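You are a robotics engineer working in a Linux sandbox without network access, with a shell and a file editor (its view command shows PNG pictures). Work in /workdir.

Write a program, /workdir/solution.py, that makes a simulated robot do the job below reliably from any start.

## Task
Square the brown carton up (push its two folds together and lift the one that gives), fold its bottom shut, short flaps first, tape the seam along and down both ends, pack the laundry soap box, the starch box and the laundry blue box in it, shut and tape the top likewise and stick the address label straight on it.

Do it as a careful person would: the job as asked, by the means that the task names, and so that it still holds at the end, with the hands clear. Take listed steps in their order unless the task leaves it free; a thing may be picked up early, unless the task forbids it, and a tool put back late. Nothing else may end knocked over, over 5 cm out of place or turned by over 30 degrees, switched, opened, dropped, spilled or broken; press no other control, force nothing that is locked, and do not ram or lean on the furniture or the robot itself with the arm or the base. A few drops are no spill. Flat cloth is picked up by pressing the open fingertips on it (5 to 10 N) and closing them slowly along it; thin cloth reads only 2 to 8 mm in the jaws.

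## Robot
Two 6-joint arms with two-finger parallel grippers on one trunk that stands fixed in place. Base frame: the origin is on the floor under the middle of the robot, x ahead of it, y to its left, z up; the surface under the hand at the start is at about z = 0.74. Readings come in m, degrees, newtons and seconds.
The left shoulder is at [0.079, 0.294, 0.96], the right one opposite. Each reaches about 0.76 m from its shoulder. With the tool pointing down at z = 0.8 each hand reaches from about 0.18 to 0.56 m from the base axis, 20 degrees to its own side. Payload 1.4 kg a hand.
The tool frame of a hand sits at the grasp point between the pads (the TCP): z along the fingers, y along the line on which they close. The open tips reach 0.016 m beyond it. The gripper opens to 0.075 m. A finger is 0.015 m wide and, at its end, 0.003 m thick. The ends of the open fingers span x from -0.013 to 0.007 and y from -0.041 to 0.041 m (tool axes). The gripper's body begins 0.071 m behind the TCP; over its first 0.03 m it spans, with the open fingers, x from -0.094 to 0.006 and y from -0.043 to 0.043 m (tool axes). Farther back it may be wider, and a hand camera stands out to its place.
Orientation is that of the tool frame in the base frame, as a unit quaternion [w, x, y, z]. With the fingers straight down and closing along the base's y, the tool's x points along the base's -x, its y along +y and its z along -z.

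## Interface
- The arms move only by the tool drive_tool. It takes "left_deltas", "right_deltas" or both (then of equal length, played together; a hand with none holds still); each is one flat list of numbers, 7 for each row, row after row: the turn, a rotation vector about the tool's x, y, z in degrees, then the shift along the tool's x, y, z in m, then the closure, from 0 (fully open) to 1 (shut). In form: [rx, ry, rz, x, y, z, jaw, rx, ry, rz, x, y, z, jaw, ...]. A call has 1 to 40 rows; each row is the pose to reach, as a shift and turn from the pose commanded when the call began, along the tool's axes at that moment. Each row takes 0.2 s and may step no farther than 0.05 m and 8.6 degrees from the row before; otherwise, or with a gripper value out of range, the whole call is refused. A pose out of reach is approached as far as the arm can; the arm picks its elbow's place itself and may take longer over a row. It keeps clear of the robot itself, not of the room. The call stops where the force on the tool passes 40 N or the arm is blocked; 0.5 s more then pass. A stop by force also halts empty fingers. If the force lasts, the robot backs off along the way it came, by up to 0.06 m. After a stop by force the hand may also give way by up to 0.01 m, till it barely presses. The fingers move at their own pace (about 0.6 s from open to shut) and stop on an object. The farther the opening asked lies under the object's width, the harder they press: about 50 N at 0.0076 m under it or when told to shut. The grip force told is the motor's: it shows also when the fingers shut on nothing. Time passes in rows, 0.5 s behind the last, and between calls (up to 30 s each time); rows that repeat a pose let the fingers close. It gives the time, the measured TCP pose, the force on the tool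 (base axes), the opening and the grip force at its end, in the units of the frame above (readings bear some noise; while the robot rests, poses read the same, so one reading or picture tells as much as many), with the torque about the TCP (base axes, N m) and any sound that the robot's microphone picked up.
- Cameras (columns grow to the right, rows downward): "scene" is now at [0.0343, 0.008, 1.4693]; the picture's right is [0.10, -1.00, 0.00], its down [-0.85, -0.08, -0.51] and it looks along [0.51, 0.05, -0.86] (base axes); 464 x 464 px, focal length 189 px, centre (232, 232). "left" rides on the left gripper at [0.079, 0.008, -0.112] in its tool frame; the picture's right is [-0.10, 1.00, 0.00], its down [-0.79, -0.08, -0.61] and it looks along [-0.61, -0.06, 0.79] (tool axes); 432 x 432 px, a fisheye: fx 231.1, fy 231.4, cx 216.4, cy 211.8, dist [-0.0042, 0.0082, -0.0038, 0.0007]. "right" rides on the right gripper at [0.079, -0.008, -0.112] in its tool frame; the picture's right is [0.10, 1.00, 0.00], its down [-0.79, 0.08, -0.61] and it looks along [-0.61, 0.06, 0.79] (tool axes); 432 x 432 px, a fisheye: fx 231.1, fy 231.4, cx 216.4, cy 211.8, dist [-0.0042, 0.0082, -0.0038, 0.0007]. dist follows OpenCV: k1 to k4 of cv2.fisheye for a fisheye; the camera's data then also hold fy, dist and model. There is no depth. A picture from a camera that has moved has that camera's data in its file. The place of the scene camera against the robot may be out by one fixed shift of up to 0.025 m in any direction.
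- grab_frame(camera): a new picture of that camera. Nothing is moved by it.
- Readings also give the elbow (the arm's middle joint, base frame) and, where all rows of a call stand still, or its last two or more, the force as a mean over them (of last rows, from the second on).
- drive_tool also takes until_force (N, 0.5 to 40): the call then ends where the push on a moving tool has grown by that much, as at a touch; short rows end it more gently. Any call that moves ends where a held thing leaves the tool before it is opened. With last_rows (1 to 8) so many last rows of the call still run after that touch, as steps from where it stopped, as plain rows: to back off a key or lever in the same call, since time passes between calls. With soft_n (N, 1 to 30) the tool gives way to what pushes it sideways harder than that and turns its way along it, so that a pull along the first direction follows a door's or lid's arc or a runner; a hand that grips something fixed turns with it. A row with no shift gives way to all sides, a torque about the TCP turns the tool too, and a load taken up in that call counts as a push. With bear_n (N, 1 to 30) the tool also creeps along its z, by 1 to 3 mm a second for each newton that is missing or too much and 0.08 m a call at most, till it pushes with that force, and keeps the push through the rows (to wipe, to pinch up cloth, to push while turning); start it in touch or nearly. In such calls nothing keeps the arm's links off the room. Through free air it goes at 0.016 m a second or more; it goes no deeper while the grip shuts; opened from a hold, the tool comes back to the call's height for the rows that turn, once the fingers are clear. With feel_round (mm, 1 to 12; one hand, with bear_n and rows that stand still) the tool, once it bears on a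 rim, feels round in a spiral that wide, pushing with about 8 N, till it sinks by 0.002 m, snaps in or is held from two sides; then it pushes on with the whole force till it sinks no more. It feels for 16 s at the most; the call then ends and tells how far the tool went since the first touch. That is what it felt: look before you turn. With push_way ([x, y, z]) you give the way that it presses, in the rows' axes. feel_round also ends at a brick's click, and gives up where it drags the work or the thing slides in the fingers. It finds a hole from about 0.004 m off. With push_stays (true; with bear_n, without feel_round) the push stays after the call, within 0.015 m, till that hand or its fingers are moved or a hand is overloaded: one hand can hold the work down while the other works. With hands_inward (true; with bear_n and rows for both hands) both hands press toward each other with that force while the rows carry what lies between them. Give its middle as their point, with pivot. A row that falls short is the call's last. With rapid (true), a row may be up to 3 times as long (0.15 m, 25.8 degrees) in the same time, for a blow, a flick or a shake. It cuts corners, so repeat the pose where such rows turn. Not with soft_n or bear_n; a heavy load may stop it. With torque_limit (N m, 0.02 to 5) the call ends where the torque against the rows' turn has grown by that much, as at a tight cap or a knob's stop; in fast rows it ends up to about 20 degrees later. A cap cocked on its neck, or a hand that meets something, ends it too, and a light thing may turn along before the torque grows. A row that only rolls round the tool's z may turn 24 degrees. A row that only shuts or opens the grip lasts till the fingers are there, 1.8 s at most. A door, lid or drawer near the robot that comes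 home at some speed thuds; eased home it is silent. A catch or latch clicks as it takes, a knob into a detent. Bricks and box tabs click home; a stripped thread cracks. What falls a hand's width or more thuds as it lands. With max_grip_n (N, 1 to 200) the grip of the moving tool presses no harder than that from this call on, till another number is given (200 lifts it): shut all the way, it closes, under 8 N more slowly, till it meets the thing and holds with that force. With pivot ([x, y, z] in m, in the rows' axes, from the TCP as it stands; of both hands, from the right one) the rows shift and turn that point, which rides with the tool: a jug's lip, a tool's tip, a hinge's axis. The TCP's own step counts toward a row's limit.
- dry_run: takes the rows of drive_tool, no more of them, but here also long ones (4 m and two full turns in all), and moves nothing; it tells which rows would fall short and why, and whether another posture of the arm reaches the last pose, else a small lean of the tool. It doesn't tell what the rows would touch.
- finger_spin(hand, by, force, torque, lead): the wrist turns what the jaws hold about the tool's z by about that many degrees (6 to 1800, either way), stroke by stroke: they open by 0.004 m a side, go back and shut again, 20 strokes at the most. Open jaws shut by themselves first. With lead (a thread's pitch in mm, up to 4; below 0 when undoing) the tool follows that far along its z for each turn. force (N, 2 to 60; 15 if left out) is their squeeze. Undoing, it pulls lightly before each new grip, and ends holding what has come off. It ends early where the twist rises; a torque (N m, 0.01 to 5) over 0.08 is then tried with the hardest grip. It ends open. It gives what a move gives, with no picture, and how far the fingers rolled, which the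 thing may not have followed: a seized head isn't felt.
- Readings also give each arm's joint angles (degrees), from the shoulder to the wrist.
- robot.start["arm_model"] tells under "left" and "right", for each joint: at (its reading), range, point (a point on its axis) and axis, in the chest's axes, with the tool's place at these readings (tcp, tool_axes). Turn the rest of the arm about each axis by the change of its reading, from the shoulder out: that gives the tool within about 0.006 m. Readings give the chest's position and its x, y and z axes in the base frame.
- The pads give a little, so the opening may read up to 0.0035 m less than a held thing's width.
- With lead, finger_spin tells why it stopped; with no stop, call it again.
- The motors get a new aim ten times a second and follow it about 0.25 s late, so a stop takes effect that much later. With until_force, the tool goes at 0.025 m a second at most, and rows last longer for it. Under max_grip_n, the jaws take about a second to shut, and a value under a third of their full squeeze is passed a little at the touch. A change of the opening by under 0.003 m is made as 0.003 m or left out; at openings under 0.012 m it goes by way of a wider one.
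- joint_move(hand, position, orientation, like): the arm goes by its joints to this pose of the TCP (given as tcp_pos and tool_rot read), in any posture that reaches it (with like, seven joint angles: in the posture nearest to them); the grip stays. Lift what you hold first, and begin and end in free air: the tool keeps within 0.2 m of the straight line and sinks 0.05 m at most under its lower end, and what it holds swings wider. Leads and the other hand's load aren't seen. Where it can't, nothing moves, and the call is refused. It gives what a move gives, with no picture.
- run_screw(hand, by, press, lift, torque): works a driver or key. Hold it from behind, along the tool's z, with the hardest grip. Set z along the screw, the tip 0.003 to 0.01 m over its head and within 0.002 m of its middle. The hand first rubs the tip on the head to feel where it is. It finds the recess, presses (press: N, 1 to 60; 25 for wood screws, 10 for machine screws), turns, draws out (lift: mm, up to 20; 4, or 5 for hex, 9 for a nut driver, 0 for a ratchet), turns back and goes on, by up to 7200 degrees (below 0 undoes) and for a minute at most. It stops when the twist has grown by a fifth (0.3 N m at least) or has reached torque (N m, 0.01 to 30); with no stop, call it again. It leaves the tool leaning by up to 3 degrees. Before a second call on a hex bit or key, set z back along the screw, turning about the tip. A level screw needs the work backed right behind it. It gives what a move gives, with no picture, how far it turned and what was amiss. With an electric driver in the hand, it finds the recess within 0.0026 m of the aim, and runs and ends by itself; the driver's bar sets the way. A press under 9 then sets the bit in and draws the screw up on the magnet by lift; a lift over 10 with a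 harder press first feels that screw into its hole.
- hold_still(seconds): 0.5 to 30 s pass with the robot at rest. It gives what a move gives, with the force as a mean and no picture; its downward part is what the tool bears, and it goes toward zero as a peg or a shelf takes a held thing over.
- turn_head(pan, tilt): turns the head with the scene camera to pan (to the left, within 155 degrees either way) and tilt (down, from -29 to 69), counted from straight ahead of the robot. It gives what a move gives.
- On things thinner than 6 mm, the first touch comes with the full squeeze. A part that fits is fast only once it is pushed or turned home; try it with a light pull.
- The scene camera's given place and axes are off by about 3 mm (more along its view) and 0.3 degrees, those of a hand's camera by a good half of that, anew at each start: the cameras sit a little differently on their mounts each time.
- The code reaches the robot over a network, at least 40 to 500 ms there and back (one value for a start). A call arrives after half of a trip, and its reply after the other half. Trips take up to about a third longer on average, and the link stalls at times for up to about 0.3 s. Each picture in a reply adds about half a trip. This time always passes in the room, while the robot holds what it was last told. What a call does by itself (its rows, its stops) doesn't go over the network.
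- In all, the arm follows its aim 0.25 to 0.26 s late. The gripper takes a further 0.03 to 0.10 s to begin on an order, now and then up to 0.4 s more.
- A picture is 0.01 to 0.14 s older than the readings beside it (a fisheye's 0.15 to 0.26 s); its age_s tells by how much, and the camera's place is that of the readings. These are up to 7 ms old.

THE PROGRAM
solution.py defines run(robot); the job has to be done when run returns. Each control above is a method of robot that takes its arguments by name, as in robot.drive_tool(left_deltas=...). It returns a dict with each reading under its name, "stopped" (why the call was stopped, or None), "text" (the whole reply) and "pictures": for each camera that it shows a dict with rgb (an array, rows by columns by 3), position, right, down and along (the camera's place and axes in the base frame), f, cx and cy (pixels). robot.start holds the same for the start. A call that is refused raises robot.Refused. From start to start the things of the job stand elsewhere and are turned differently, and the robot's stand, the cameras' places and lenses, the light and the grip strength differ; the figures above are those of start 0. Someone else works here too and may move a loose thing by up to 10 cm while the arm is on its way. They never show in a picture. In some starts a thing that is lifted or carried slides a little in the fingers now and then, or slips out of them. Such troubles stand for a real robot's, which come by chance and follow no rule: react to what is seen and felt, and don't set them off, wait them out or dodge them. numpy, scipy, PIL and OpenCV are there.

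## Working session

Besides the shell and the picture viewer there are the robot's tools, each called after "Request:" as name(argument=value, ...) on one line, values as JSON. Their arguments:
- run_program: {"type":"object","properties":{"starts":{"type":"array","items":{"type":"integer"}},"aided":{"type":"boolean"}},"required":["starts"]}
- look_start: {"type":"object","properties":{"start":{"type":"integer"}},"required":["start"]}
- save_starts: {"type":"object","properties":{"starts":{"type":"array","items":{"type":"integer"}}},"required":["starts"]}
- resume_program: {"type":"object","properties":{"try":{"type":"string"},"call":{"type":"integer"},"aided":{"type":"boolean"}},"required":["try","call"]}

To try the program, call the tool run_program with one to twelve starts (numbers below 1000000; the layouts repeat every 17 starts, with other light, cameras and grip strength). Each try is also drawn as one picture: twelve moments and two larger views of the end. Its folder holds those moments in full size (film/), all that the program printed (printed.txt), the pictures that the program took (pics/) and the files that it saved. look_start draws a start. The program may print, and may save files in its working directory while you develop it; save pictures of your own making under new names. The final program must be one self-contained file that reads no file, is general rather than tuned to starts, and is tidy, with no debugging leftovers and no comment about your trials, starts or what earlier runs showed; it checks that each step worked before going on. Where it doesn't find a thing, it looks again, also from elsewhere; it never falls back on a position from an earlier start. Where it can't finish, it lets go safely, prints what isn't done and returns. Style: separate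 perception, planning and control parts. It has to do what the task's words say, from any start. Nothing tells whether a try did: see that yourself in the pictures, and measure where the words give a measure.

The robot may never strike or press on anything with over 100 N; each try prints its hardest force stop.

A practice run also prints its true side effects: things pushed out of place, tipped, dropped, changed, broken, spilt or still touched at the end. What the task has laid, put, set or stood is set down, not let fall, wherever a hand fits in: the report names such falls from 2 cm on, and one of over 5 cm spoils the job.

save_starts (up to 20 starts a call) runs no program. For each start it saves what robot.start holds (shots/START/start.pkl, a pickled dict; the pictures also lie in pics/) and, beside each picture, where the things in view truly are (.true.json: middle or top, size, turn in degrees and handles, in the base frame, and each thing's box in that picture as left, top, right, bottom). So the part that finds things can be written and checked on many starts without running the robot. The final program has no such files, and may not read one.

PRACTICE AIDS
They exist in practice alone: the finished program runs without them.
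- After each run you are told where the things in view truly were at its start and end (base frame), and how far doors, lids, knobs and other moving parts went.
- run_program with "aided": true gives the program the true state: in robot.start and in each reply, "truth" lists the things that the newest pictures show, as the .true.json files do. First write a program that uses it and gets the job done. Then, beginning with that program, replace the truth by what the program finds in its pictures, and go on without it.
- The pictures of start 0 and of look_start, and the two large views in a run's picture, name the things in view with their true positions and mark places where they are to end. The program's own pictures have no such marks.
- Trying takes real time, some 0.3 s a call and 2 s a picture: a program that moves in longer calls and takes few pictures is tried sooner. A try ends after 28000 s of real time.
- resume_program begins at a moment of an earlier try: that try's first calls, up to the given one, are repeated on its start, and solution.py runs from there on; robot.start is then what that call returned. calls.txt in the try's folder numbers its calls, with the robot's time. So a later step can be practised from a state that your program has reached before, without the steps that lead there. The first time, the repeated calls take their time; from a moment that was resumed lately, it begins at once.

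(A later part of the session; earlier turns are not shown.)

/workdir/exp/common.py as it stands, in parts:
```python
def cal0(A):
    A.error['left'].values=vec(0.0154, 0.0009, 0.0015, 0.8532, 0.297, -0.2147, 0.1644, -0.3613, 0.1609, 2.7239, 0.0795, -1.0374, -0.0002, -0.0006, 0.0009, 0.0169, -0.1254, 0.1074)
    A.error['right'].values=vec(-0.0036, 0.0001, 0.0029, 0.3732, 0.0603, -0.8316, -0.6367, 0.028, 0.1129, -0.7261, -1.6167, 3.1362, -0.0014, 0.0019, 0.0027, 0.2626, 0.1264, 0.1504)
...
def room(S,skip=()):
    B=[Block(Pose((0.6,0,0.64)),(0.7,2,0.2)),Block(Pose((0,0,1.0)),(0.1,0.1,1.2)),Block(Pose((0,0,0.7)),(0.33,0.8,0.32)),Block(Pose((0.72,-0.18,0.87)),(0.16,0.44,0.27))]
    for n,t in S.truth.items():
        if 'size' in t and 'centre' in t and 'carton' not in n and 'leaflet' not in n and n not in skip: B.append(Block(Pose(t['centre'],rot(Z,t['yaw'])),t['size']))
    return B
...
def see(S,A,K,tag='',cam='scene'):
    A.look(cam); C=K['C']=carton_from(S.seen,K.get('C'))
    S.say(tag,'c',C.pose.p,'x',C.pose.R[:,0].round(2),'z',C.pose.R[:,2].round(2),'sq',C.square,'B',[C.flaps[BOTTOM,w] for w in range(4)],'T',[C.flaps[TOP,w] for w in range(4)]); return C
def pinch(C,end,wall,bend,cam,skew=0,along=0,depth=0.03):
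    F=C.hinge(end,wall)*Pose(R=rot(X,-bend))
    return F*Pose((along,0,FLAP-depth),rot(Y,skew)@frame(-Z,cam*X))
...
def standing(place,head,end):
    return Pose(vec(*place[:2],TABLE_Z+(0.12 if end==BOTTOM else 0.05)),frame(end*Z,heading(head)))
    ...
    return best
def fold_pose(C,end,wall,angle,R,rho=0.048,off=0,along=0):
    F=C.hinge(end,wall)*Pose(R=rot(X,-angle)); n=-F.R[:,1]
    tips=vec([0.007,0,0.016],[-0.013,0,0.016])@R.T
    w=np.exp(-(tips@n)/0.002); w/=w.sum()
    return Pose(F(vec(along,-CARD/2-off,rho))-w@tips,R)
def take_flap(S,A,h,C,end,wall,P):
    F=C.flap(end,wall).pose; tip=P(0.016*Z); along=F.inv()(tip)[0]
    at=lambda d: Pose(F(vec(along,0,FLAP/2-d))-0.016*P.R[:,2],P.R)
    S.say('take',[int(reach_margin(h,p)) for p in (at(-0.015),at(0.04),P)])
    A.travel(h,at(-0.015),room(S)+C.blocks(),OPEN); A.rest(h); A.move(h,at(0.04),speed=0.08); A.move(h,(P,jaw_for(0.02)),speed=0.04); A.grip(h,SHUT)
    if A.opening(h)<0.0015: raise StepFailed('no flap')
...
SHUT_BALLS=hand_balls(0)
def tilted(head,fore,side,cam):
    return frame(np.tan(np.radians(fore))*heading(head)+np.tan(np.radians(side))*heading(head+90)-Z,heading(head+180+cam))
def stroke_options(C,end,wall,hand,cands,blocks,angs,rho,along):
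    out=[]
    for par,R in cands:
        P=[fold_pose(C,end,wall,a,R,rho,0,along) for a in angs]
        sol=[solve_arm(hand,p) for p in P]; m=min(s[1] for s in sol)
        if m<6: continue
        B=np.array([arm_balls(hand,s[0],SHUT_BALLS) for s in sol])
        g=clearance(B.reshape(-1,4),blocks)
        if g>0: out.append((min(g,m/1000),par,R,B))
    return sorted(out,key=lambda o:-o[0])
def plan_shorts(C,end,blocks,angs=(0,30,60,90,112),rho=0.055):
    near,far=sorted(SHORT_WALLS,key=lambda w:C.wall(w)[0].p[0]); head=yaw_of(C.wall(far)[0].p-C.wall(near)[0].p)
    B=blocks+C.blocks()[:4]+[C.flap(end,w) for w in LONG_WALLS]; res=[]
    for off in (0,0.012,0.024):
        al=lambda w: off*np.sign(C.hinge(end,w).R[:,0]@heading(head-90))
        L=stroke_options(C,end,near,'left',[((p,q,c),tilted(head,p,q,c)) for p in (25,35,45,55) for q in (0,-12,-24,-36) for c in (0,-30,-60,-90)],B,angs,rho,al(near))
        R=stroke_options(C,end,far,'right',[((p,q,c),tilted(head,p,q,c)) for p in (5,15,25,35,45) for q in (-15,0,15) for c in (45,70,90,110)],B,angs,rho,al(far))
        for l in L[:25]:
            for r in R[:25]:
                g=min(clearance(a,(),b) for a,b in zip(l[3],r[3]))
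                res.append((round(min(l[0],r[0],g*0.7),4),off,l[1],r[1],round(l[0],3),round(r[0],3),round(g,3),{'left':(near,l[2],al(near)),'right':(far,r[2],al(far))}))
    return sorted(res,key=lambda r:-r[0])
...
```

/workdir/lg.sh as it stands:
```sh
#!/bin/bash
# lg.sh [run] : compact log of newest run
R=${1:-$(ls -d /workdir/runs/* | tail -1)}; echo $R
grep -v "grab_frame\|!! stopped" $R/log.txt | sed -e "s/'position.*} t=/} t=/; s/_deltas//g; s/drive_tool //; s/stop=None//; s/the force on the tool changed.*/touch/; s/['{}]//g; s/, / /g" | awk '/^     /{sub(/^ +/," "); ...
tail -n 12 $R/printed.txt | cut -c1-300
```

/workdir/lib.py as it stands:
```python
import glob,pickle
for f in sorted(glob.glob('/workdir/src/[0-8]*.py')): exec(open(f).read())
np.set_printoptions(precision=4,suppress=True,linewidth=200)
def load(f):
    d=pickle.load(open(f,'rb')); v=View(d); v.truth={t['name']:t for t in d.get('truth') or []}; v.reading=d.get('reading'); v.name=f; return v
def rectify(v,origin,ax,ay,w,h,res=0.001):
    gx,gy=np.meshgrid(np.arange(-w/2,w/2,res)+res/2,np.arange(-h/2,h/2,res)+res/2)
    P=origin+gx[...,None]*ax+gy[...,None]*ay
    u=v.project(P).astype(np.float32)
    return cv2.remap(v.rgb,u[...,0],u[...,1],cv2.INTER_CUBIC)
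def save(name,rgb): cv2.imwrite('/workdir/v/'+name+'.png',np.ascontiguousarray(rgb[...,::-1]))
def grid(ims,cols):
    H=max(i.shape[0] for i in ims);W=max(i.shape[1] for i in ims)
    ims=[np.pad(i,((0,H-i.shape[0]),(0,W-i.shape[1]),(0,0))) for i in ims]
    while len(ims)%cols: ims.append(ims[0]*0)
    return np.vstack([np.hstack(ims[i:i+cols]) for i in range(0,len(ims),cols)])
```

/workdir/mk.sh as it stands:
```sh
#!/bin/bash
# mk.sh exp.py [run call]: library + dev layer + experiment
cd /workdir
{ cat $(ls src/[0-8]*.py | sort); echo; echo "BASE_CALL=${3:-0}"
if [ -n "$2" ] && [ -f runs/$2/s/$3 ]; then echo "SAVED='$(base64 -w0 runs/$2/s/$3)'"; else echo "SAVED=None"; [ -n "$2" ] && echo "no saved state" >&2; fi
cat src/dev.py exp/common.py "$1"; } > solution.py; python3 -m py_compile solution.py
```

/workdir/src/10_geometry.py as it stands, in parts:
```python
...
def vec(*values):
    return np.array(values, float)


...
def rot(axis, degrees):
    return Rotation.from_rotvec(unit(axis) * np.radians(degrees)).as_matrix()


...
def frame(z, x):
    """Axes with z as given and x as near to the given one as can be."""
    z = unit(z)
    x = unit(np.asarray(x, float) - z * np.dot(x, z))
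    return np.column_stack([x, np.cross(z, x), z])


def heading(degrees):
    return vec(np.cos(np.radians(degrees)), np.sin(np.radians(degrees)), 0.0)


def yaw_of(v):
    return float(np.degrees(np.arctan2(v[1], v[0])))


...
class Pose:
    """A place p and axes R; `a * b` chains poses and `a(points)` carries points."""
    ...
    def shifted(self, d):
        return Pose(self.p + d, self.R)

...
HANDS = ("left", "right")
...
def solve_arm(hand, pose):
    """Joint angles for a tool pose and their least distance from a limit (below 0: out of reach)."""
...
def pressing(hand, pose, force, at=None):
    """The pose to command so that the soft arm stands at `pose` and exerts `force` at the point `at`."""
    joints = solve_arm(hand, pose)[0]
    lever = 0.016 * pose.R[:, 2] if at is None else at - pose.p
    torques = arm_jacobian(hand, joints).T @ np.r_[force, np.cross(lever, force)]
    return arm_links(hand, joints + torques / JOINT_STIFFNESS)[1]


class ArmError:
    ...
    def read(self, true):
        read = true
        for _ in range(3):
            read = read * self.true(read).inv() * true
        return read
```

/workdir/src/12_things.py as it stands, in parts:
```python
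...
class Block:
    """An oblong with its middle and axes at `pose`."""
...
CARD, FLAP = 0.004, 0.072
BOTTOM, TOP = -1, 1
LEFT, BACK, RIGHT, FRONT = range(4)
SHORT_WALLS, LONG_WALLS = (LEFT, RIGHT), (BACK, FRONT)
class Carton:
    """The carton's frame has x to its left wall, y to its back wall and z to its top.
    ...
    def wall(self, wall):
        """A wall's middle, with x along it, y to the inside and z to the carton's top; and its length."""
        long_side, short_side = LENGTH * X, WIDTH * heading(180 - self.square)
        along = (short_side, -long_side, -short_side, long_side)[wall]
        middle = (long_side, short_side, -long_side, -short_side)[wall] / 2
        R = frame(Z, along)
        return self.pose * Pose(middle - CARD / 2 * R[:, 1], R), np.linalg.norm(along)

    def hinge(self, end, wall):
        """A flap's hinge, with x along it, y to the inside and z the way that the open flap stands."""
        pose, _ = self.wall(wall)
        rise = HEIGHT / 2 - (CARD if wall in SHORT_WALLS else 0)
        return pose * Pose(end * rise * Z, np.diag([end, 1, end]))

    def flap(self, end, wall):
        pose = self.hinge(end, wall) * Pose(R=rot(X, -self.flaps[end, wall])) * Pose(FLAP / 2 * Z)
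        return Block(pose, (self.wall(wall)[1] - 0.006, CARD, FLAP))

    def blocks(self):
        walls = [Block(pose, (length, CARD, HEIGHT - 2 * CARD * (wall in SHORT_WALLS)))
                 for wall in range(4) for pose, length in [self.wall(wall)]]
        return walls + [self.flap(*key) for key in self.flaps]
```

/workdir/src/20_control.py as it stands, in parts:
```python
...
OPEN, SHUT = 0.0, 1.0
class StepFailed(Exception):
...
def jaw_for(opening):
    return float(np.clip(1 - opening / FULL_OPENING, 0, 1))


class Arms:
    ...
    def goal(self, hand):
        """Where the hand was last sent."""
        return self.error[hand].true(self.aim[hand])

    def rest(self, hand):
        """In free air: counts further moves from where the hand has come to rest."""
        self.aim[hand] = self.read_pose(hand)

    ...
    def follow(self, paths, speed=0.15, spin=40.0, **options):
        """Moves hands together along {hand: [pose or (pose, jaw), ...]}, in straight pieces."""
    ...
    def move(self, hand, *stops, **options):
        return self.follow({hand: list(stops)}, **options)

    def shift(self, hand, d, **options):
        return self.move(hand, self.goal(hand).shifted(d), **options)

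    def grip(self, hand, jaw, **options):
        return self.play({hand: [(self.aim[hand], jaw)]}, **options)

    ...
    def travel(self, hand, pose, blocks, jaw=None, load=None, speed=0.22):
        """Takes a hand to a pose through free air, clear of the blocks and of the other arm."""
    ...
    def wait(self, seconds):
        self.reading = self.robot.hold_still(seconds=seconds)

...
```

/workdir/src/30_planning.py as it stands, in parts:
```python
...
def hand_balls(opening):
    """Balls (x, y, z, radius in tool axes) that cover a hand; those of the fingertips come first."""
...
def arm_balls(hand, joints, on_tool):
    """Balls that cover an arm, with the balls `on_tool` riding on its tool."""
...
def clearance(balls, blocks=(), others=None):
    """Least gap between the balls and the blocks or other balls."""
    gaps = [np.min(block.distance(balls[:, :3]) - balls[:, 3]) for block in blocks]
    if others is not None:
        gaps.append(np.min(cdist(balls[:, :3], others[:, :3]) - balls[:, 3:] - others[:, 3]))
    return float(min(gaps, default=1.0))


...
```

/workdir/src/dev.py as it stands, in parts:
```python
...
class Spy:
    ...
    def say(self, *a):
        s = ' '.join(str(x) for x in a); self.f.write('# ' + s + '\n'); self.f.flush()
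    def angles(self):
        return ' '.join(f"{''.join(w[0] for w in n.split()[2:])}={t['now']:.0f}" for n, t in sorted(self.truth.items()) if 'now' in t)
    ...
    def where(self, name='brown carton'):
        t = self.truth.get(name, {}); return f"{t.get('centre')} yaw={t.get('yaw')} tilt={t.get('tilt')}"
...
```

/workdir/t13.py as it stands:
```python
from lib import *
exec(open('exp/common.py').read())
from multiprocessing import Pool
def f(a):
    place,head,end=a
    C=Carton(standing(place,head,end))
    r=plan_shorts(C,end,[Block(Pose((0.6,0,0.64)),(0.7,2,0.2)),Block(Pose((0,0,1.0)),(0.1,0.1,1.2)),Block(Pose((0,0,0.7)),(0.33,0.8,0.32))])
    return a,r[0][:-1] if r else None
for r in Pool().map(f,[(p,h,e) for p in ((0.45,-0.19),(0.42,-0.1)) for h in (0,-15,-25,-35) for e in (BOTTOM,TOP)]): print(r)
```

```bash
cd /workdir && python3 - <<'E'
s=open('exp/common.py').read()
a=s.index("def fold_pose"); b=s.index("def take_flap")
s=s[:a]+'''def fold_pose(C,end,wall,angle,R,rho=0.048,off=0,along=0,opening=0):
    F=C.hinge(end,wall)*Pose(R=rot(X,-angle)); n=-F.R[:,1]
    tips=vec([0.007,0,0.016],[-0.013,0,0.016])@R.T
    w=np.exp(-(tips@n)/0.002); w/=w.sum()
    return Pose(F(vec(along,-CARD/2-off,rho))-w@tips,R)
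'''+s[b:]
s=s.replace("def stroke_options(C,end,wall,hand,cands,blocks,angs,rho,along):","def stroke_options(C,end,wall,hand,cands,blocks,angs,rho,along,opening=0):").replace("s[0],SHUT_BALLS)","s[0],hand_balls(opening))")
a=s.index("def plan_shorts")
s=s[:a]+'''def level(head,fore,cam=0):
    return rot(heading(head+90),-fore)@frame(-Z,heading(head+180+cam))
def plan_shorts(C,end,blocks,angs=(0,30,60,90,112),rho=0.052,opening=0.06):
    near,far=sorted(SHORT_WALLS,key=lambda w:C.wall(w)[0].p[0]); head=yaw_of(C.wall(far)[0].p-C.wall(near)[0].p)
    B=blocks+C.blocks()[:4]+[C.flap(end,w) for w in LONG_WALLS]; res=[]
    for off in (0,0.008):
        al=lambda w: off*np.sign(C.hinge(end,w).R[:,0]@heading(head-90))
        L=stroke_options(C,end,near,'left',[((p,q,c),rot(level(head,p)[:,0],q)@level(head,p,c)) for p in (25,35,45,50,55,60) for q in (0,) for c in (0,180)],B,angs,rho,0,opening)
        R=stroke_options(C,end,far,'right',[((p,q,c),tilted(head,p,q,c)) for p in (5,15,25,35,45) for q in (-15,0,8,15) for c in (45,70,90,110)],B,angs,rho,al(far))
        for l in L[:25]:
            for r in R[:25]:
                g=min(clearance(a,(),b) for a,b in zip(l[3],r[3]))
                res.append((round(min(l[0],r[0],g*0.7),4),off,l[1],r[1],round(l[0],3),round(r[0],3),round(g,3),{'left':(near,l[2],0),'right':(far,r[2],al(far))}))
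    return sorted(res,key=lambda r:-r[0])
def fold_shorts(S,A,K,end):
    C=see(S,A,K); r=plan_shorts(C,end,room(S))[0]; S.say(r[:-1]); G=r[-1]
    P=lambda h,a,off=0: fold_pose(C,end,G[h][0],a,G[h][1],0.052,off,G[h][2])
    for h,j in (('right',SHUT),('left',jaw_for(0.06))):
        A.travel(h,P(h,0,0.03),room(S)+C.blocks(),j); A.rest(h)
    def go(*angs):
        if A.follow({h:[P(h,a) for a in angs] for h in HANDS},speed=0.04): raise StepFailed('stop')
        S.say(angs,S.angles())
        if S.truth['brown carton left wall']['now']<60: raise StepFailed('collapse')
    go(0,15); go(30,45); go(60,75); see(S,A,K); go(90); go(100,112); see(S,A,K); go(100,90,75,60); see(S,A,K)
    A.follow({h:[A.goal(h)*Pose(-0.07*Z)] for h in HANDS}); A.wait(3); return see(S,A,K)
'''
open('exp/common.py','w').write(s)
E
sed -i 's/for h in (0,-15,-25,-35)/for h in (-15,-25,-35,-45)/; s/((0.45,-0.19),(0.42,-0.1))/((0.453,-0.171),(0.42,-0.1))/' t13.py; python3 t13.py
```

```text
(((0.453, -0.171), -15, -1), (-0.0002, 0.008, (60, 0, 0), (15, 15, 110), 0.008, 0.006, -0.0))
(((0.453, -0.171), -15, 1), (0.0061, 0.008, (55, 0, 0), (15, 15, 90), 0.01, 0.006, 0.013))
(((0.453, -0.171), -25, -1), (0.0084, 0.008, (55, 0, 0), (15, 15, 70), 0.012, 0.008, 0.013))
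(((0.453, -0.171), -25, 1), (0.0108, 0.008, (45, 0, 0), (5, 15, 70), 0.015, 0.011, 0.017))
(((0.453, -0.171), -35, -1), (0.0084, 0.008, (55, 0, 0), (15, 15, 70), 0.012, 0.008, 0.028))
(((0.453, -0.171), -35, 1), (0.0108, 0.008, (50, 0, 0), (5, 15, 70), 0.015, 0.011, 0.043))
(((0.453, -0.171), -45, -1), (0.0108, 0.008, (50, 0, 0), (5, 15, 70), 0.015, 0.011, 0.048))
(((0.453, -0.171), -45, 1), (0.0108, 0.008, (50, 0, 0), (5, 15, 70), 0.015, 0.011, 0.05))
(((0.42, -0.1), -15, -1), (0.0084, 0.008, (55, 0, 0), (15, 15, 70), 0.012, 0.008, 0.016))
(((0.42, -0.1), -15, 1), (0.0108, 0.008, (45, 0, 0), (5, 15, 70), 0.015, 0.011, 0.016))
(((0.42, -0.1), -25, -1), (0.0084, 0.008, (55, 0, 0), (15, 15, 70), 0.012, 0.008, 0.028))
(((0.42, -0.1), -25, 1), (0.0108, 0.008, (45, 0, 0), (5, 15, 70), 0.015, 0.011, 0.028))
(((0.42, -0.1), -35, -1), (0.0108, 0.008, (45, 0, 0), (5, 15, 70), 0.015, 0.011, 0.029))
(((0.42, -0.1), -35, 1), (0.0108, 0.008, (45, 0, 0), (5, 15, 70), 0.015, 0.011, 0.034))
(((0.42, -0.1), -45, -1), (0.0108, 0.008, (50, 0, 0), (5, 15, 70), 0.015, 0.011, 0.05))
(((0.42, -0.1), -45, 1), (0.0108, 0.008, (50, 0, 0), (5, 15, 70), 0.015, 0.011, 0.05))
```

```bash
cd /workdir && cat > exp/e22.py <<'E'
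def main(S,A,K):
    cal0(A); fold_shorts(S,A,K,BOTTOM)
E
./mk.sh exp/e22.py 028_start0 70
```

```text
(no output)
```

Request:
resume_program(try="028_start0", call=70, aided=true)

```text
start 0: the program crashed; ended at 102 s after 5 calls; force stops 0; side effects: order carton right bottom is still touched; order carton left bottom is still touched; picture: runs/029_start0/film.png
truly, at the start (base frame, m): brown carton middle [0.445, -0.088, 0.742], turned -88.0 degrees; laundry soap box middle [0.358, 0.17, 0.755], turned -145.0 degrees; brown carton inside top [0.403, -0.09, 0.813], turned -88.0 degrees; starch box middle [0.535, 0.088, 0.758], turned -168.0 degrees; laundry blue box middle [0.346, 0.267, 0.757], turned 44.0 degrees; address label middle [0.499, 0.217, 0.815], turned -71.0 degrees; brown carton left bottom flap middle [0.364, -0.061, 0.748], turned to 0.0 degrees (shut 90.0, open 0.0); label feeder middle [0.523, 0.225, 0.777], turned -71.0 degrees; brown carton front bottom flap middle [0.361, -0.092, 0.742], turned to 0.0 degrees (shut 90.0, open 0.0); brown carton left wall middle [0.444, -0.058, 0.748], turned to 2.0 degrees (shut 90.0, open 0.0); brown carton back bottom flap middle [0.366, -0.231, 0.751], turned to 0.0 degrees (shut 90.0, open 0.0); brown carton back wall middle [0.45, -0.228, 0.751], turned to 178.0 degrees (shut 90.0, open 0.0); brown carton left top flap middle [0.524, -0.055, 0.748], turned to 0.0 degrees (shut 90.0, open 0.0); brown carton front top flap middle [0.529, -0.085, 0.742], turned to 0.0 degrees (shut 90.0, open 0.0); brown carton back top flap middle [0.534, -0.225, 0.751], turned to 0.0 degrees (shut 90.0, open 0.0)
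truly, at the end (base frame, m): brown carton middle [0.473, -0.153, 0.859], turned -171.0 degrees; laundry soap box middle [0.358, 0.17, 0.755], turned -145.0 degrees; brown carton inside top [0.484, -0.224, 0.901], turned -171.0 degrees; starch box middle [0.535, 0.088, 0.758], turned -168.0 degrees; laundry blue box middle [0.346, 0.267, 0.757], turned 44.0 degrees; address label middle [0.499, 0.217, 0.815], turned -71.0 degrees; brown carton left bottom flap middle [0.534, -0.198, 0.937], turned to 16.1 degrees (shut 90.0, open 0.0); brown carton front bottom flap middle [0.472, -0.148, 0.942], turned to -7.5 degrees (shut 90.0, open 0.0); brown carton right bottom flap middle [0.346, -0.234, 0.939], turned to 7.4 degrees (shut 90.0, open 0.0); brown carton left wall middle [0.543, -0.203, 0.859], turned to 54.8 degrees (shut 90.0, open 0.0); brown carton right wall middle [0.342, -0.232, 0.859], turned to 54.8 degrees (shut 90.0, open 0.0); brown carton back bottom flap middle [0.413, -0.287, 0.942], turned to -7.6 degrees (shut 90.0, open 0.0); brown carton back wall middle [0.412, -0.282, 0.859], turned to 125.2 degrees (shut 90.0, open 0.0); brown carton left top flap middle [0.543, -0.203, 0.779], turned to 0.0 degrees (shut 90.0, open 0.0); brown carton right top flap middle [0.342, -0.232, 0.779], turned to 0.2 degrees (shut 90.0, open 0.0); brown carton front top flap middle [0.473, -0.153, 0.775], turned to 0.5 degrees (shut 90.0, open 0.0)
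truly, parts that move: brown carton left bottom flap turns from 90 (shut) to 0 (open) degrees: 0 at the start, 0 to 16.1 on the way, 16.1 at the end; brown carton front bottom flap turns from 90 (shut) to 0 (open) degrees: 0 at the start, -7.5 to 0.1 on the way, -7.5 at the end; brown carton left wall turns from 90 (shut) to 0 (open) degrees: 2 at the start, 2 to 89.4 on the way, 54.8 at the end; brown carton back bottom flap turns from 90 (shut) to 0 (open) degrees: 0 at the start, -7.6 to 0 on the way, -7.6 at the end; brown carton back wall turns from 90 (shut) to 0 (open) degrees: 178 at the start, 90.6 to 178 on the way, 125.2 at the end; brown carton left top flap turns from 90 (shut) to 0 (open) degrees: 0 at the start, 0 to 0 on the way, 0 at the end; brown carton front top flap turns from 90 (shut) to 0 (open) degrees: 0 at the start, 0 to 0.5 on the way, 0.5 at the end; brown carton back top flap turns from 90 (shut) to 0 (open) degrees: 0 at the start, 0 to 0 on the way, 0 at the end
Traceback (most recent call last):
  File "solution.py", line 579, in run
    try: main(S, A, S.keep)
         ~~~~^^^^^^^^^^^^^^
  File "solution.py", line 760, in main
    cal0(A); fold_shorts(S,A,K,BOTTOM)
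             ~~~~~~~~~~~^^^^^^^^^^^^^^
  File "solution.py", line 757, in fold_shorts
    go(0,15); go(30,45); go(60,75); see(S,A,K); go(90); go(100,112); see(S,A,K); go(100,90,75,60); see(S,A,K)
              ~~^^^^^^^
  File "solution.py", line 756, in go
    if S.truth['brown carton left wall']['now']<60: raise StepFailed('collapse')
                                                    ^^^^^^^^^^^^^^^^^^^^^^^^^^^^
<run_path>.StepFailed: collapse
```

```bash
cd /workdir && ./lg.sh
```

```text
/workdir/runs/029_start0

#  c [ 0.453  -0.1713  0.859 ] x [ 0.91 -0.41  0.  ] z [ 0. -0. -1.] sq 88.2 B [0.0 -7.6 -0.0 0.1] T [0.0 0.0 0.2 0.0]
# (0.0066 0.008 (55 0 0) (15 15 70) 0.012 0.007 0.011)
72 right: 15 t=95.7  R p=[0.568 -0.2326 0.9696] F=[5.6 0.9 0.3] o=0.0
73 left: 8 t=98.2  L p=[0.3048 -0.1181 0.9618] F=[-0.2 1.4 1.1] o=0.0598
74 left: 6 right: 6 t=100.2  L p=[0.3394 -0.1326 0.962] F=[-3.7 5.5 0.5] o=0.0598 R p=[0.5414 -0.2111 0.9728] F=[6.3 0.1 0.3] o=0.0
# (0 15) bbf=-8 btf=0 bw=97 fbf=0 ftf=0 lbf=9 ltf=0 lw=83 rbf=6 rtf=0 rw=83
75 left: 5 right: 5 t=102.0  L p=[0.3684 -0.1464 0.9625] F=[-3.3 4.4 -0.2] o=0.0598 R p=[0.5317 -0.2027 0.9689] F=[5.2 0.0 7.7] o=0.0
# (30 45) bbf=-8 btf=0 bw=125 fbf=-8 ftf=0 lbf=16 ltf=0 lw=55 rbf=7 rtf=0 rw=55
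    try: main(S, A, S.keep)
         ~~~~^^^^^^^^^^^^^^
  File "solution.py", line 760, in main
    cal0(A); fold_shorts(S,A,K,BOTTOM)
             ~~~~~~~~~~~^^^^^^^^^^^^^^
  File "solution.py", line 757, in fold_shorts
    go(0,15); go(30,45); go(60,75); see(S,A,K); go(90); go(100,112); see(S,A,K); go(100,90,75,60); see(S,A,K)
              ~~^^^^^^^
  File "solution.py", line 756, in go
    if S.truth['brown carton left wall']['now']<60: raise StepFailed('collapse')
                                                    ^^^^^^^^^^^^^^^^^^^^^^^^^^^^
<run_path>.StepFailed: collapse
```

```bash
cd /workdir && cat >> exp/common.py <<'E'
FINGERS=np.array([[x,s*t,z] for s in (-1,1) for x,t,z in ((0.007,0.003,0.016),(-0.013,0.003,0.016),(0.007,0.022,-0.064),(-0.088,0.022,-0.064))])
def ramp(H,R):
    """tip (tool axes) and slope of the side of the shut fingers that faces the hinge frame's inside"""
    q=(FINGERS@R.T@H.R)[:,1:]; tips=FINGERS[:,2]>0
    best=None
    for i in np.flatnonzero(tips):
        d=q[~tips]-q[i]; b=np.degrees(np.arctan2(d[:,1],d[:,0])).min()
        n=vec(np.sin(np.radians(b)),-np.cos(np.radians(b)))
        if best is None or ((q[tips]-q[i])@n).max()<best[0]: best=(((q[tips]-q[i])@n).max(),b)
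    return best[1]
def stroke_pose(C,end,wall,angle,R,along=0,lap=0.024):
    H=C.hinge(end,wall); slope=min(ramp(H,R),90-angle); a,g=np.radians([angle,slope])
    edge=FLAP*vec(0,np.sin(a),np.cos(a))+CARD/2*vec(0,-np.cos(a),np.sin(a))
    tip=H(edge-lap*vec(0,np.cos(g),np.sin(g))+along*X); n=H.R@vec(0,np.sin(g),-np.cos(g))
    tips=FINGERS[FINGERS[:,2]>0]@R.T; w=np.exp(tips@n/0.002); w/=w.sum()
    return Pose(tip-w@tips,R)
def plan_stroke(C,end,wall,blocks,last,hands=HANDS,along=0):
    H=C.hinge(end,wall); head=yaw_of(H.R[:,1]); out=[]
    B=blocks+[b for b,k in zip(C.blocks(),[0]*4+list(C.flaps)) if k!=(end,wall) and not (wall in LONG_WALLS and k and k[1] in SHORT_WALLS)]
    for fore in (-30,-20,-10,0,10):
      for side in (-24,-12,0,12,24):
        for cam in (0,25,-25,50,-50,75,-75):
          R=tilted(head,fore,side,cam); b=ramp(H,R)
          if not 25<b<52: continue
          P=[stroke_pose(C,end,wall,a,R,along) for a in (0,30,60,last)]; P=[P[0].shifted(0.03*Z)]+P
          for h in hands:
            sol=[solve_arm(h,p) for p in P]; m=min(s[1] for s in sol)
            if m<5: continue
            g=clearance(np.vstack([arm_balls(h,s[0],SHUT_BALLS[8:]) for s in sol]),B)
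            out.append((round(min(g,0.02)+min(m,15)/1000-abs(b-38)/3000,4),h,(fore,side,cam),int(b),int(m),round(g,3),R))
    return sorted(out,key=lambda o:-o[0])
def stroke(S,A,K,end,wall,last,hands=HANDS,err=0*Z,F0=9):
    C=K['C']; r=plan_stroke(C,end,wall,room(S),last,hands)[0]; S.say(r[:-1]); h,R=r[1],r[-1]
    F=lambda a: np.interp(a,[0,20,45,120],[F0,F0,F0/2,F0/2])
    P=lambda a: pressing(h,stroke_pose(C,end,wall,a,R).shifted(err),-F(a)*Z)
    A.travel(h,stroke_pose(C,end,wall,0,R).shifted(0.025*Z+err),room(S)+C.blocks(),SHUT); A.rest(h)
    def go(*angs):
        if A.move(h,*[P(a) for a in angs],speed=0.05): raise StepFailed('stop')
        S.say(angs,S.angles(),S.where())
    go(0); go(10,20,30); go(45,60,75); go(90,last); see(S,A,K)
    A.shift(h,0.1*Z); A.rest(h); return see(S,A,K)
E
cat > t13.py <<'E'
from lib import *
exec(open('exp/common.py').read())
B=[Block(Pose((0.6,0,0.64)),(0.7,2,0.2)),Block(Pose((0,0,1.0)),(0.1,0.1,1.2)),Block(Pose((0,0,0.7)),(0.33,0.8,0.32))]
for head in (0,-25):
  for end in (BOTTOM,TOP):
    C=Carton(standing((0.453,-0.171),head,end))
    for w in (LEFT,RIGHT,BACK,FRONT):
        r=plan_stroke(C,end,w,B,112 if w in SHORT_WALLS else 90); print(head,end,w,[next((x[:-1] for x in r if x[1]==h),None) for h in HANDS])
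        C.flaps[end,w]=90 if w in SHORT_WALLS else 70
E
time python3 t13.py
```

```text
0 -1 0 [None, (np.float64(0.0201), 'right', (-20, -24, -75), 49, 24, 0.009)]
0 -1 2 [(np.float64(-0.0075), 'left', (10, -24, 25), 51, 12, -0.015), (np.float64(0.0226), 'right', (0, 0, 0), 46, 5, 0.025)]
0 -1 1 [None, (np.float64(0.0275), 'right', (10, -24, 0), 50, 34, 0.017)]
0 -1 3 [None, (np.float64(0.0139), 'right', (-20, 24, 75), 49, 37, 0.003)]
0 1 0 [None, (np.float64(0.0201), 'right', (-20, -24, -75), 49, 24, 0.009)]
0 1 2 [(np.float64(-0.0047), 'left', (10, -24, 25), 51, 35, -0.015), (np.float64(0.0321), 'right', (0, 0, 0), 46, 21, 0.025)]
0 1 1 [(np.float64(0.0304), 'left', (10, 24, -50), 51, 14, 0.027), (np.float64(0.0221), 'right', (-10, 24, 50), 45, 48, 0.01)]
0 1 3 [None, (np.float64(0.0139), 'right', (-20, -24, -75), 49, 40, 0.003)]
-25 -1 0 [None, (np.float64(0.0239), 'right', (-20, -24, -50), 36, 22, 0.009)]
-25 -1 2 [None, (np.float64(0.0242), 'right', (0, 12, 25), 46, 15, 0.012)]
-25 -1 1 [None, (np.float64(0.0306), 'right', (10, -24, 50), 51, 20, 0.027)]
-25 -1 3 [None, (np.float64(0.0139), 'right', (-20, 24, 75), 49, 37, 0.003)]
-25 1 0 [None, (np.float64(0.0239), 'right', (-20, -24, -50), 36, 22, 0.009)]
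-25 1 2 [(np.float64(-0.007), 'left', (10, -24, 50), 51, 19, -0.018), (np.float64(0.0321), 'right', (0, 0, 0), 46, 19, 0.025)]
-25 1 1 [(np.float64(0.0305), 'left', (10, 24, -25), 51, 22, 0.023), (np.float64(0.0221), 'right', (-10, 24, 50), 45, 25, 0.01)]
-25 1 3 [None, (np.float64(0.0146), 'right', (0, -12, 50), 47, 19, 0.003)]
real	0m4.294s
user	0m4.004s
sys	0m0.158s
```

```bash
cd /workdir && cat > exp/e23.py <<'E'
def main(S,A,K):
    cal0(A); see(S,A,K)
    for w in (RIGHT,LEFT): stroke(S,A,K,BOTTOM,w,112,('right',))
    if min(K['C'].flaps[BOTTOM,w] for w in SHORT_WALLS)>70:
        for w in (BACK,FRONT): stroke(S,A,K,BOTTOM,w,92,('right',),F0=13)
E
./mk.sh exp/e23.py 028_start0 70
```

```text
(no output)
```

Request:
resume_program(try="028_start0", call=70, aided=true)

```text
start 0: the program ran to its end; ended at 117 s after 17 calls; force stops 0; side effects: none; picture: runs/030_start0/film.png
truly, at the start (base frame, m): brown carton middle [0.445, -0.088, 0.742], turned -88.0 degrees; laundry soap box middle [0.358, 0.17, 0.755], turned -145.0 degrees; brown carton inside top [0.403, -0.09, 0.813], turned -88.0 degrees; starch box middle [0.535, 0.088, 0.758], turned -168.0 degrees; laundry blue box middle [0.346, 0.267, 0.757], turned 44.0 degrees; address label middle [0.499, 0.217, 0.815], turned -71.0 degrees; brown carton left bottom flap middle [0.364, -0.061, 0.748], turned to 0.0 degrees (shut 90.0, open 0.0); label feeder middle [0.523, 0.225, 0.777], turned -71.0 degrees; brown carton front bottom flap middle [0.361, -0.092, 0.742], turned to 0.0 degrees (shut 90.0, open 0.0); brown carton left wall middle [0.444, -0.058, 0.748], turned to 2.0 degrees (shut 90.0, open 0.0); brown carton back bottom flap middle [0.366, -0.231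, 0.751], turned to 0.0 degrees (shut 90.0, open 0.0); brown carton back wall middle [0.45, -0.228, 0.751], turned to 178.0 degrees (shut 90.0, open 0.0); brown carton left top flap middle [0.524, -0.055, 0.748], turned to 0.0 degrees (shut 90.0, open 0.0); brown carton front top flap middle [0.529, -0.085, 0.742], turned to 0.0 degrees (shut 90.0, open 0.0); brown carton back top flap middle [0.534, -0.225, 0.751], turned to 0.0 degrees (shut 90.0, open 0.0)
truly, at the end (base frame, m): brown carton middle [0.491, -0.1, 0.859], turned 160.0 degrees; laundry soap box middle [0.358, 0.17, 0.755], turned -145.0 degrees; brown carton inside top [0.466, -0.167, 0.901], turned 160.0 degrees; starch box middle [0.535, 0.088, 0.758], turned -168.0 degrees; laundry blue box middle [0.346, 0.267, 0.757], turned 44.0 degrees; address label middle [0.499, 0.217, 0.815], turned -71.0 degrees; brown carton left bottom flap middle [0.54, -0.193, 0.935], turned to 28.7 degrees (shut 90.0, open 0.0); brown carton left wall middle [0.555, -0.2, 0.859], turned to 84.7 degrees (shut 90.0, open 0.0); brown carton front bottom flap middle [0.491, -0.099, 0.943], turned to -1.5 degrees (shut 90.0, open 0.0); brown carton back bottom flap middle [0.428, -0.234, 0.943], turned to -7.6 degrees (shut 90.0, open 0.0); brown carton back wall middle [0.429, -0.23, 0.859], turned to 95.3 degrees (shut 90.0, open 0.0); brown carton right bottom flap middle [0.376, -0.135, 0.937], turned to 20.7 degrees (shut 90.0, open 0.0); brown carton left top flap middle [0.555, -0.2, 0.779], turned to 1.4 degrees (shut 90.0, open 0.0); brown carton right wall middle [0.365, -0.129, 0.859], turned to 84.7 degrees (shut 90.0, open 0.0); brown carton back top flap middle [0.429, -0.23, 0.775], turned to -1.2 degrees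 (shut 90.0, open 0.0); brown carton front top flap middle [0.491, -0.101, 0.775], turned to 1.3 degrees (shut 90.0, open 0.0)
truly, parts that move: brown carton left bottom flap turns from 90 (shut) to 0 (open) degrees: 0 at the start, -0.3 to 59.6 on the way, 28.7 at the end; brown carton front bottom flap turns from 90 (shut) to 0 (open) degrees: 0 at the start, -3.9 to 0.1 on the way, -1.5 at the end; brown carton left wall turns from 90 (shut) to 0 (open) degrees: 2 at the start, 2 to 88.2 on the way, 84.7 at the end; brown carton back bottom flap turns from 90 (shut) to 0 (open) degrees: 0 at the start, -7.6 to 0 on the way, -7.6 at the end; brown carton back wall turns from 90 (shut) to 0 (open) degrees: 178 at the start, 91.8 to 178 on the way, 95.3 at the end; brown carton left top flap turns from 90 (shut) to 0 (open) degrees: 0 at the start, 0 to 1.9 on the way, 1.4 at the end; brown carton front top flap turns from 90 (shut) to 0 (open) degrees: 0 at the start, 0 to 6.9 on the way, 1.3 at the end; brown carton back top flap turns from 90 (shut) to 0 (open) degrees: 0 at the start, -1.2 to 0 on the way, -1.2 at the end
```

```bash
cd /workdir && ./lg.sh
```

```text
/workdir/runs/030_start0

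#  c [ 0.453  -0.1713  0.859 ] x [ 0.91 -0.41  0.  ] z [-0. -0. -1.] sq 88.2 B [0.0 -7.6 -0.0 0.1] T [0.0 0.0 0.2 0.5]
# (np.float64(0.0313) right (0 12 25) 46 16 0.019)
72 right: 7 t=93.7  R p=[0.3265 -0.1277 0.9944] F=[0.2 0.3 0.3] o=0.0
73 right: 4 t=95.2  R p=[0.3259 -0.1304 0.9637] F=[0.2 0.9 2.0] o=0.0
# (0,) bbf=-8 bw=92 fbf=0 ftf=0 lbf=0 ltf=0 lw=88 rbf=-0 rtf=0 rw=88 [0.484 -0.106 0.859] yaw=156.0 tilt=90
74 right: 6 t=97.2  R p=[0.3538 -0.1436 0.959] F=[0.2 0.3 10.0] o=0.0
# (10 20 30) bbf=-8 bw=96 fbf=0 ftf=1 lbf=0 ltf=0 lw=84 rbf=18 rtf=0 rw=84 [0.495 -0.111 0.859] yaw=156.0 tilt=90
75 right: 6 t=99.1  R p=[0.3851 -0.1539 0.9289] F=[-1.7 1.0 4.3] o=0.0
# (45 60 75) bbf=-8 bw=97 fbf=0 ftf=2 lbf=0 ltf=0 lw=83 rbf=36 rtf=0 rw=83 [0.525 -0.122 0.859] yaw=157.0 tilt=90
76 right: 4 t=100.7  R p=[0.3979 -0.1497 0.9097] F=[-2.2 -0.8 26.5] o=0.0
# (90 112) bbf=-8 bw=97 fbf=0 ftf=7 lbf=0 ltf=0 lw=83 rbf=45 rtf=0 rw=83 [0.54 -0.119 0.859] yaw=157.0 tilt=90
#  c [ 0.5045 -0.1812  0.8587] x [ 0.92 -0.4   0.  ] z [ 0. -0. -1.] sq 83.2 B [0.0 -7.6 45.3 0.1] T [0.0 0.0 0.2 6.9]
78 right: 4 t=102.7  R p=[0.403 -0.1535 0.9964] F=[-4.1 -1.0 -1.9] o=0.0
#  c [ 0.5195 -0.1956  0.859 ] x [ 0.93 -0.37  0.  ] z [-0. -0. -1.] sq 84.0 B [0.0 -7.6 20.8 0.1] T [0.0 0.0 0.2 1.3]
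# (np.float64(0.0146) right (-20 -24 -50) 36 11 0.004)
80 right: 18 t=107.6  R p=[0.631 -0.251 1.0019] F=[0.3 0.8 0.8] o=0.0
81 right: 6 t=109.5  R p=[0.635 -0.2543 0.9707] F=[-4.0 -2.6 10.3] o=0.0
# (0,) bbf=-8 bw=96 fbf=0 ftf=3 lbf=-0 ltf=2 lw=84 rbf=21 rtf=0 rw=84 [0.559 -0.133 0.864] yaw=158.0 tilt=90
82 right: 5 t=111.3  R p=[0.612 -0.2398 0.9709] F=[1.6 -2.6 13.6] o=0.0
# (10 20 30) bbf=-8 bw=96 fbf=0 ftf=4 lbf=11 ltf=2 lw=84 rbf=21 rtf=0 rw=84 [0.554 -0.129 0.859] yaw=158.0 tilt=90
83 right: 6 t=113.3  R p=[0.5872 -0.2211 0.9395] F=[4.2 -2.6 8.2] o=0.0
# (45 60 75) bbf=-8 bw=96 fbf=-4 ftf=2 lbf=53 ltf=2 lw=84 rbf=21 rtf=0 rw=84 [0.555 -0.128 0.859] yaw=159.0 tilt=90
84 right: 4 t=114.9  R p=[0.5911 -0.2083 0.9208] F=[1.0 -1.8 12.6] o=0.0
# (90 112) bbf=-8 bw=95 fbf=-4 ftf=4 lbf=60 ltf=1 lw=85 rbf=21 rtf=0 rw=85 [0.539 -0.113 0.859] yaw=160.0 tilt=90
#  c [ 0.5086 -0.1781  0.859 ] x [ 0.94 -0.34 -0.  ] z [-0.  0. -1.] sq 84.8 B [59.6 -7.6 20.7 -3.9] T [1.4 0.0 0.2 4.0]
86 right: 4 t=116.8  R p=[0.5608 -0.2058 0.9887] F=[-0.9 -0.8 -1.5] o=0.0
#  c [ 0.46   -0.1648  0.8591] x [ 0.94 -0.35 -0.  ] z [-0. -0. -1.] sq 84.7 B [28.7 -7.6 20.7 -1.5] T [1.4 0.0 0.2 1.3]
```

```bash
cd /workdir && cat >> exp/common.py <<'E'
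def plan_hold(C,end,wall,hand,blocks,others):
    B=blocks+[b for b,k in zip(C.blocks(),[0]*4+list(C.flaps)) if k!=(end,wall)]; out=[]
    for cam in (1,-1):
      for skew in (-45,-30,-15,0,15,30,45):
        for along in ((-0.03,0,0.03) if wall in SHORT_WALLS else (-0.06,0,0.06)):
          for bend in (0,-10,-20):
            P=pinch(C,end,wall,C.flaps[end,wall]+bend,cam,skew,along,0.02)
            sol=[solve_arm(hand,p) for p in (P,P*Pose(-0.05*Z))]; m=min(s[1] for s in sol)
            if m<5: continue
            b=arm_balls(hand,sol[0][0],hand_balls(0.004)); g=clearance(arm_balls(hand,sol[0][0],hand_balls(0.05)),B); o=clearance(b,(),others)
            out.append((round(min(g,0.015)+min(m,15)/1000+min(o,0.03)+bend/4000,4),(cam,skew,along,bend),int(m),round(g,3),round(o,3),P))
    return sorted(out,key=lambda o:-o[0])
def plan_held_stroke(C,end,wall,held,blocks,last,hand='right'):
    res=[]
    for r in plan_stroke(C,end,wall,blocks,last,(hand,))[:12]:
        others=np.vstack([arm_balls(hand,solve_arm(hand,stroke_pose(C,end,wall,a,r[-1]))[0],SHUT_BALLS) for a in (0,45,90,last)])
        q=plan_hold(C,end,held,HANDS[hand=='left'],blocks,others)
        if q: res.append((r[0]+q[0][0],r,q[0]))
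    return max(res,key=lambda o:o[0])[1:]
def held_stroke(S,A,K,end,wall,held,last,F0=7):
    C=K['C']; r,q=plan_held_stroke(C,end,wall,held,room(S),last); S.say(r[1:-1],q[1:-1]); h,R=r[1],r[-1]
    take_flap(S,A,'left',C,end,held,q[-1]); C=see(S,A,K)
    F=lambda a: np.interp(a,[0,20,45,120],[F0,F0,F0*0.7,F0*0.7])
    P=lambda a: pressing(h,stroke_pose(C,end,wall,a,R),-F(a)*Z)
    A.travel(h,stroke_pose(C,end,wall,0,R).shifted(0.025*Z),room(S)+C.blocks(),SHUT); A.rest(h)
    def go(*angs):
        if A.move(h,*[P(a) for a in angs],speed=0.08): raise StepFailed('stop')
        S.say(angs,S.angles(),S.where())
    go(0,10,20,30,45,60); go(75,90); go(105,120,last); A.wait(3); see(S,A,K)
    A.shift(h,0.12*Z); A.rest(h); see(S,A,K); A.wait(3); see(S,A,K)
    A.grip('left',jaw_for(0.03)); A.move('left',A.goal('left')*Pose(-0.06*Z)); return see(S,A,K)
E
cat > t13.py <<'E'
from lib import *
exec(open('exp/common.py').read())
B=[Block(Pose((0.6,0,0.64)),(0.7,2,0.2)),Block(Pose((0,0,1.0)),(0.1,0.1,1.2)),Block(Pose((0,0,0.7)),(0.33,0.8,0.32))]
for head in (-25,):
  for end in (BOTTOM,):
    C=Carton(standing((0.453,-0.171),head,end))
    for w,held in ((LEFT,RIGHT),(RIGHT,LEFT),(RIGHT,FRONT),(LEFT,FRONT)):
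        try: r,q=plan_held_stroke(C,end,w,held,B,135); print(w,held,r[1:-1],q[1:-1])
        except ValueError: print(w,held,None)
E
time python3 t13.py
```

```text
0 2 ('right', (-20, -24, -50), 36, 22, -0.003) ((-1, -45, 0, -20), 51, 0.029, 0.033)
2 0 None
2 3 ('right', (-10, 12, 0), 34, 8, 0.006) ((1, 45, 0.06, -20), 68, 0.014, 0.033)
0 3 ('right', (-20, -24, -50), 36, 22, -0.003) ((1, 30, 0.06, -20), 41, 0.022, 0.034)
real	0m4.729s
user	0m4.232s
sys	0m0.195s
```

```bash
cd /workdir && cat > exp/e24.py <<'E'
def main(S,A,K):
    cal0(A); see(S,A,K)
    held_stroke(S,A,K,BOTTOM,LEFT,RIGHT,135)
    if K['C'].flaps[BOTTOM,LEFT]>40: held_stroke(S,A,K,BOTTOM,RIGHT,FRONT,135)
E
./mk.sh exp/e24.py 028_start0 70
```

```text
(no output)
```

Request:
resume_program(try="028_start0", call=70, aided=true)

```text
start 0: the program ran to its end; ended at 124 s after 19 calls; force stops 0; side effects: none; picture: runs/031_start0/film.png
truly, at the start (base frame, m): brown carton middle [0.445, -0.088, 0.742], turned -88.0 degrees; laundry soap box middle [0.358, 0.17, 0.755], turned -145.0 degrees; brown carton inside top [0.403, -0.09, 0.813], turned -88.0 degrees; starch box middle [0.535, 0.088, 0.758], turned -168.0 degrees; laundry blue box middle [0.346, 0.267, 0.757], turned 44.0 degrees; address label middle [0.499, 0.217, 0.815], turned -71.0 degrees; brown carton left bottom flap middle [0.364, -0.061, 0.748], turned to 0.0 degrees (shut 90.0, open 0.0); label feeder middle [0.523, 0.225, 0.777], turned -71.0 degrees; brown carton front bottom flap middle [0.361, -0.092, 0.742], turned to 0.0 degrees (shut 90.0, open 0.0); brown carton left wall middle [0.444, -0.058, 0.748], turned to 2.0 degrees (shut 90.0, open 0.0); brown carton back bottom flap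 middle [0.366, -0.231, 0.751], turned to 0.0 degrees (shut 90.0, open 0.0); brown carton back wall middle [0.45, -0.228, 0.751], turned to 178.0 degrees (shut 90.0, open 0.0); brown carton left top flap middle [0.524, -0.055, 0.748], turned to 0.0 degrees (shut 90.0, open 0.0); brown carton front top flap middle [0.529, -0.085, 0.742], turned to 0.0 degrees (shut 90.0, open 0.0); brown carton back top flap middle [0.534, -0.225, 0.751], turned to 0.0 degrees (shut 90.0, open 0.0)
truly, at the end (base frame, m): brown carton middle [0.476, -0.09, 0.859], turned 164.0 degrees; laundry soap box middle [0.358, 0.17, 0.755], turned -145.0 degrees; brown carton inside top [0.456, -0.159, 0.901], turned 164.0 degrees; starch box middle [0.535, 0.088, 0.758], turned -168.0 degrees; laundry blue box middle [0.346, 0.267, 0.757], turned 44.0 degrees; address label middle [0.499, 0.217, 0.815], turned -71.0 degrees; brown carton right bottom flap middle [0.343, -0.124, 0.939], turned to -6.9 degrees (shut 90.0, open 0.0); brown carton left bottom flap middle [0.526, -0.175, 0.934], turned to 29.7 degrees (shut 90.0, open 0.0); brown carton front bottom flap middle [0.477, -0.086, 0.943], turned to -5.6 degrees (shut 90.0, open 0.0); brown carton back bottom flap middle [0.411, -0.224, 0.942], turned to -8.0 degrees (shut 90.0, open 0.0); brown carton right wall middle [0.346, -0.126, 0.859], turned to 79.7 degrees (shut 90.0, open 0.0); brown carton left wall middle [0.542, -0.183, 0.859], turned to 79.7 degrees (shut 90.0, open 0.0); brown carton back wall middle [0.413, -0.219, 0.859], turned to 100.3 degrees (shut 90.0, open 0.0); brown carton right top flap middle [0.347, -0.126, 0.779], turned to 0.2 degrees (shut 90.0, open 0.0); brown carton front top flap middle [0.476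, -0.089, 0.775], turned to -0.7 degrees (shut 90.0, open 0.0); brown carton left top flap middle [0.542, -0.183, 0.779], turned to 0.0 degrees (shut 90.0, open 0.0)
truly, parts that move: brown carton left bottom flap turns from 90 (shut) to 0 (open) degrees: 0 at the start, 0 to 55.9 on the way, 29.7 at the end; brown carton front bottom flap turns from 90 (shut) to 0 (open) degrees: 0 at the start, -16.8 to 0.1 on the way, -5.6 at the end; brown carton left wall turns from 90 (shut) to 0 (open) degrees: 2 at the start, 2 to 88.2 on the way, 79.7 at the end; brown carton back bottom flap turns from 90 (shut) to 0 (open) degrees: 0 at the start, -8 to 0 on the way, -8 at the end; brown carton back wall turns from 90 (shut) to 0 (open) degrees: 178 at the start, 91.8 to 178 on the way, 100.3 at the end; brown carton left top flap turns from 90 (shut) to 0 (open) degrees: 0 at the start, 0 to 0 on the way, 0 at the end; brown carton front top flap turns from 90 (shut) to 0 (open) degrees: 0 at the start, -0.8 to 2.5 on the way, -0.7 at the end; brown carton back top flap turns from 90 (shut) to 0 (open) degrees: 0 at the start, -0.1 to 0.1 on the way, -0.1 at the end
```

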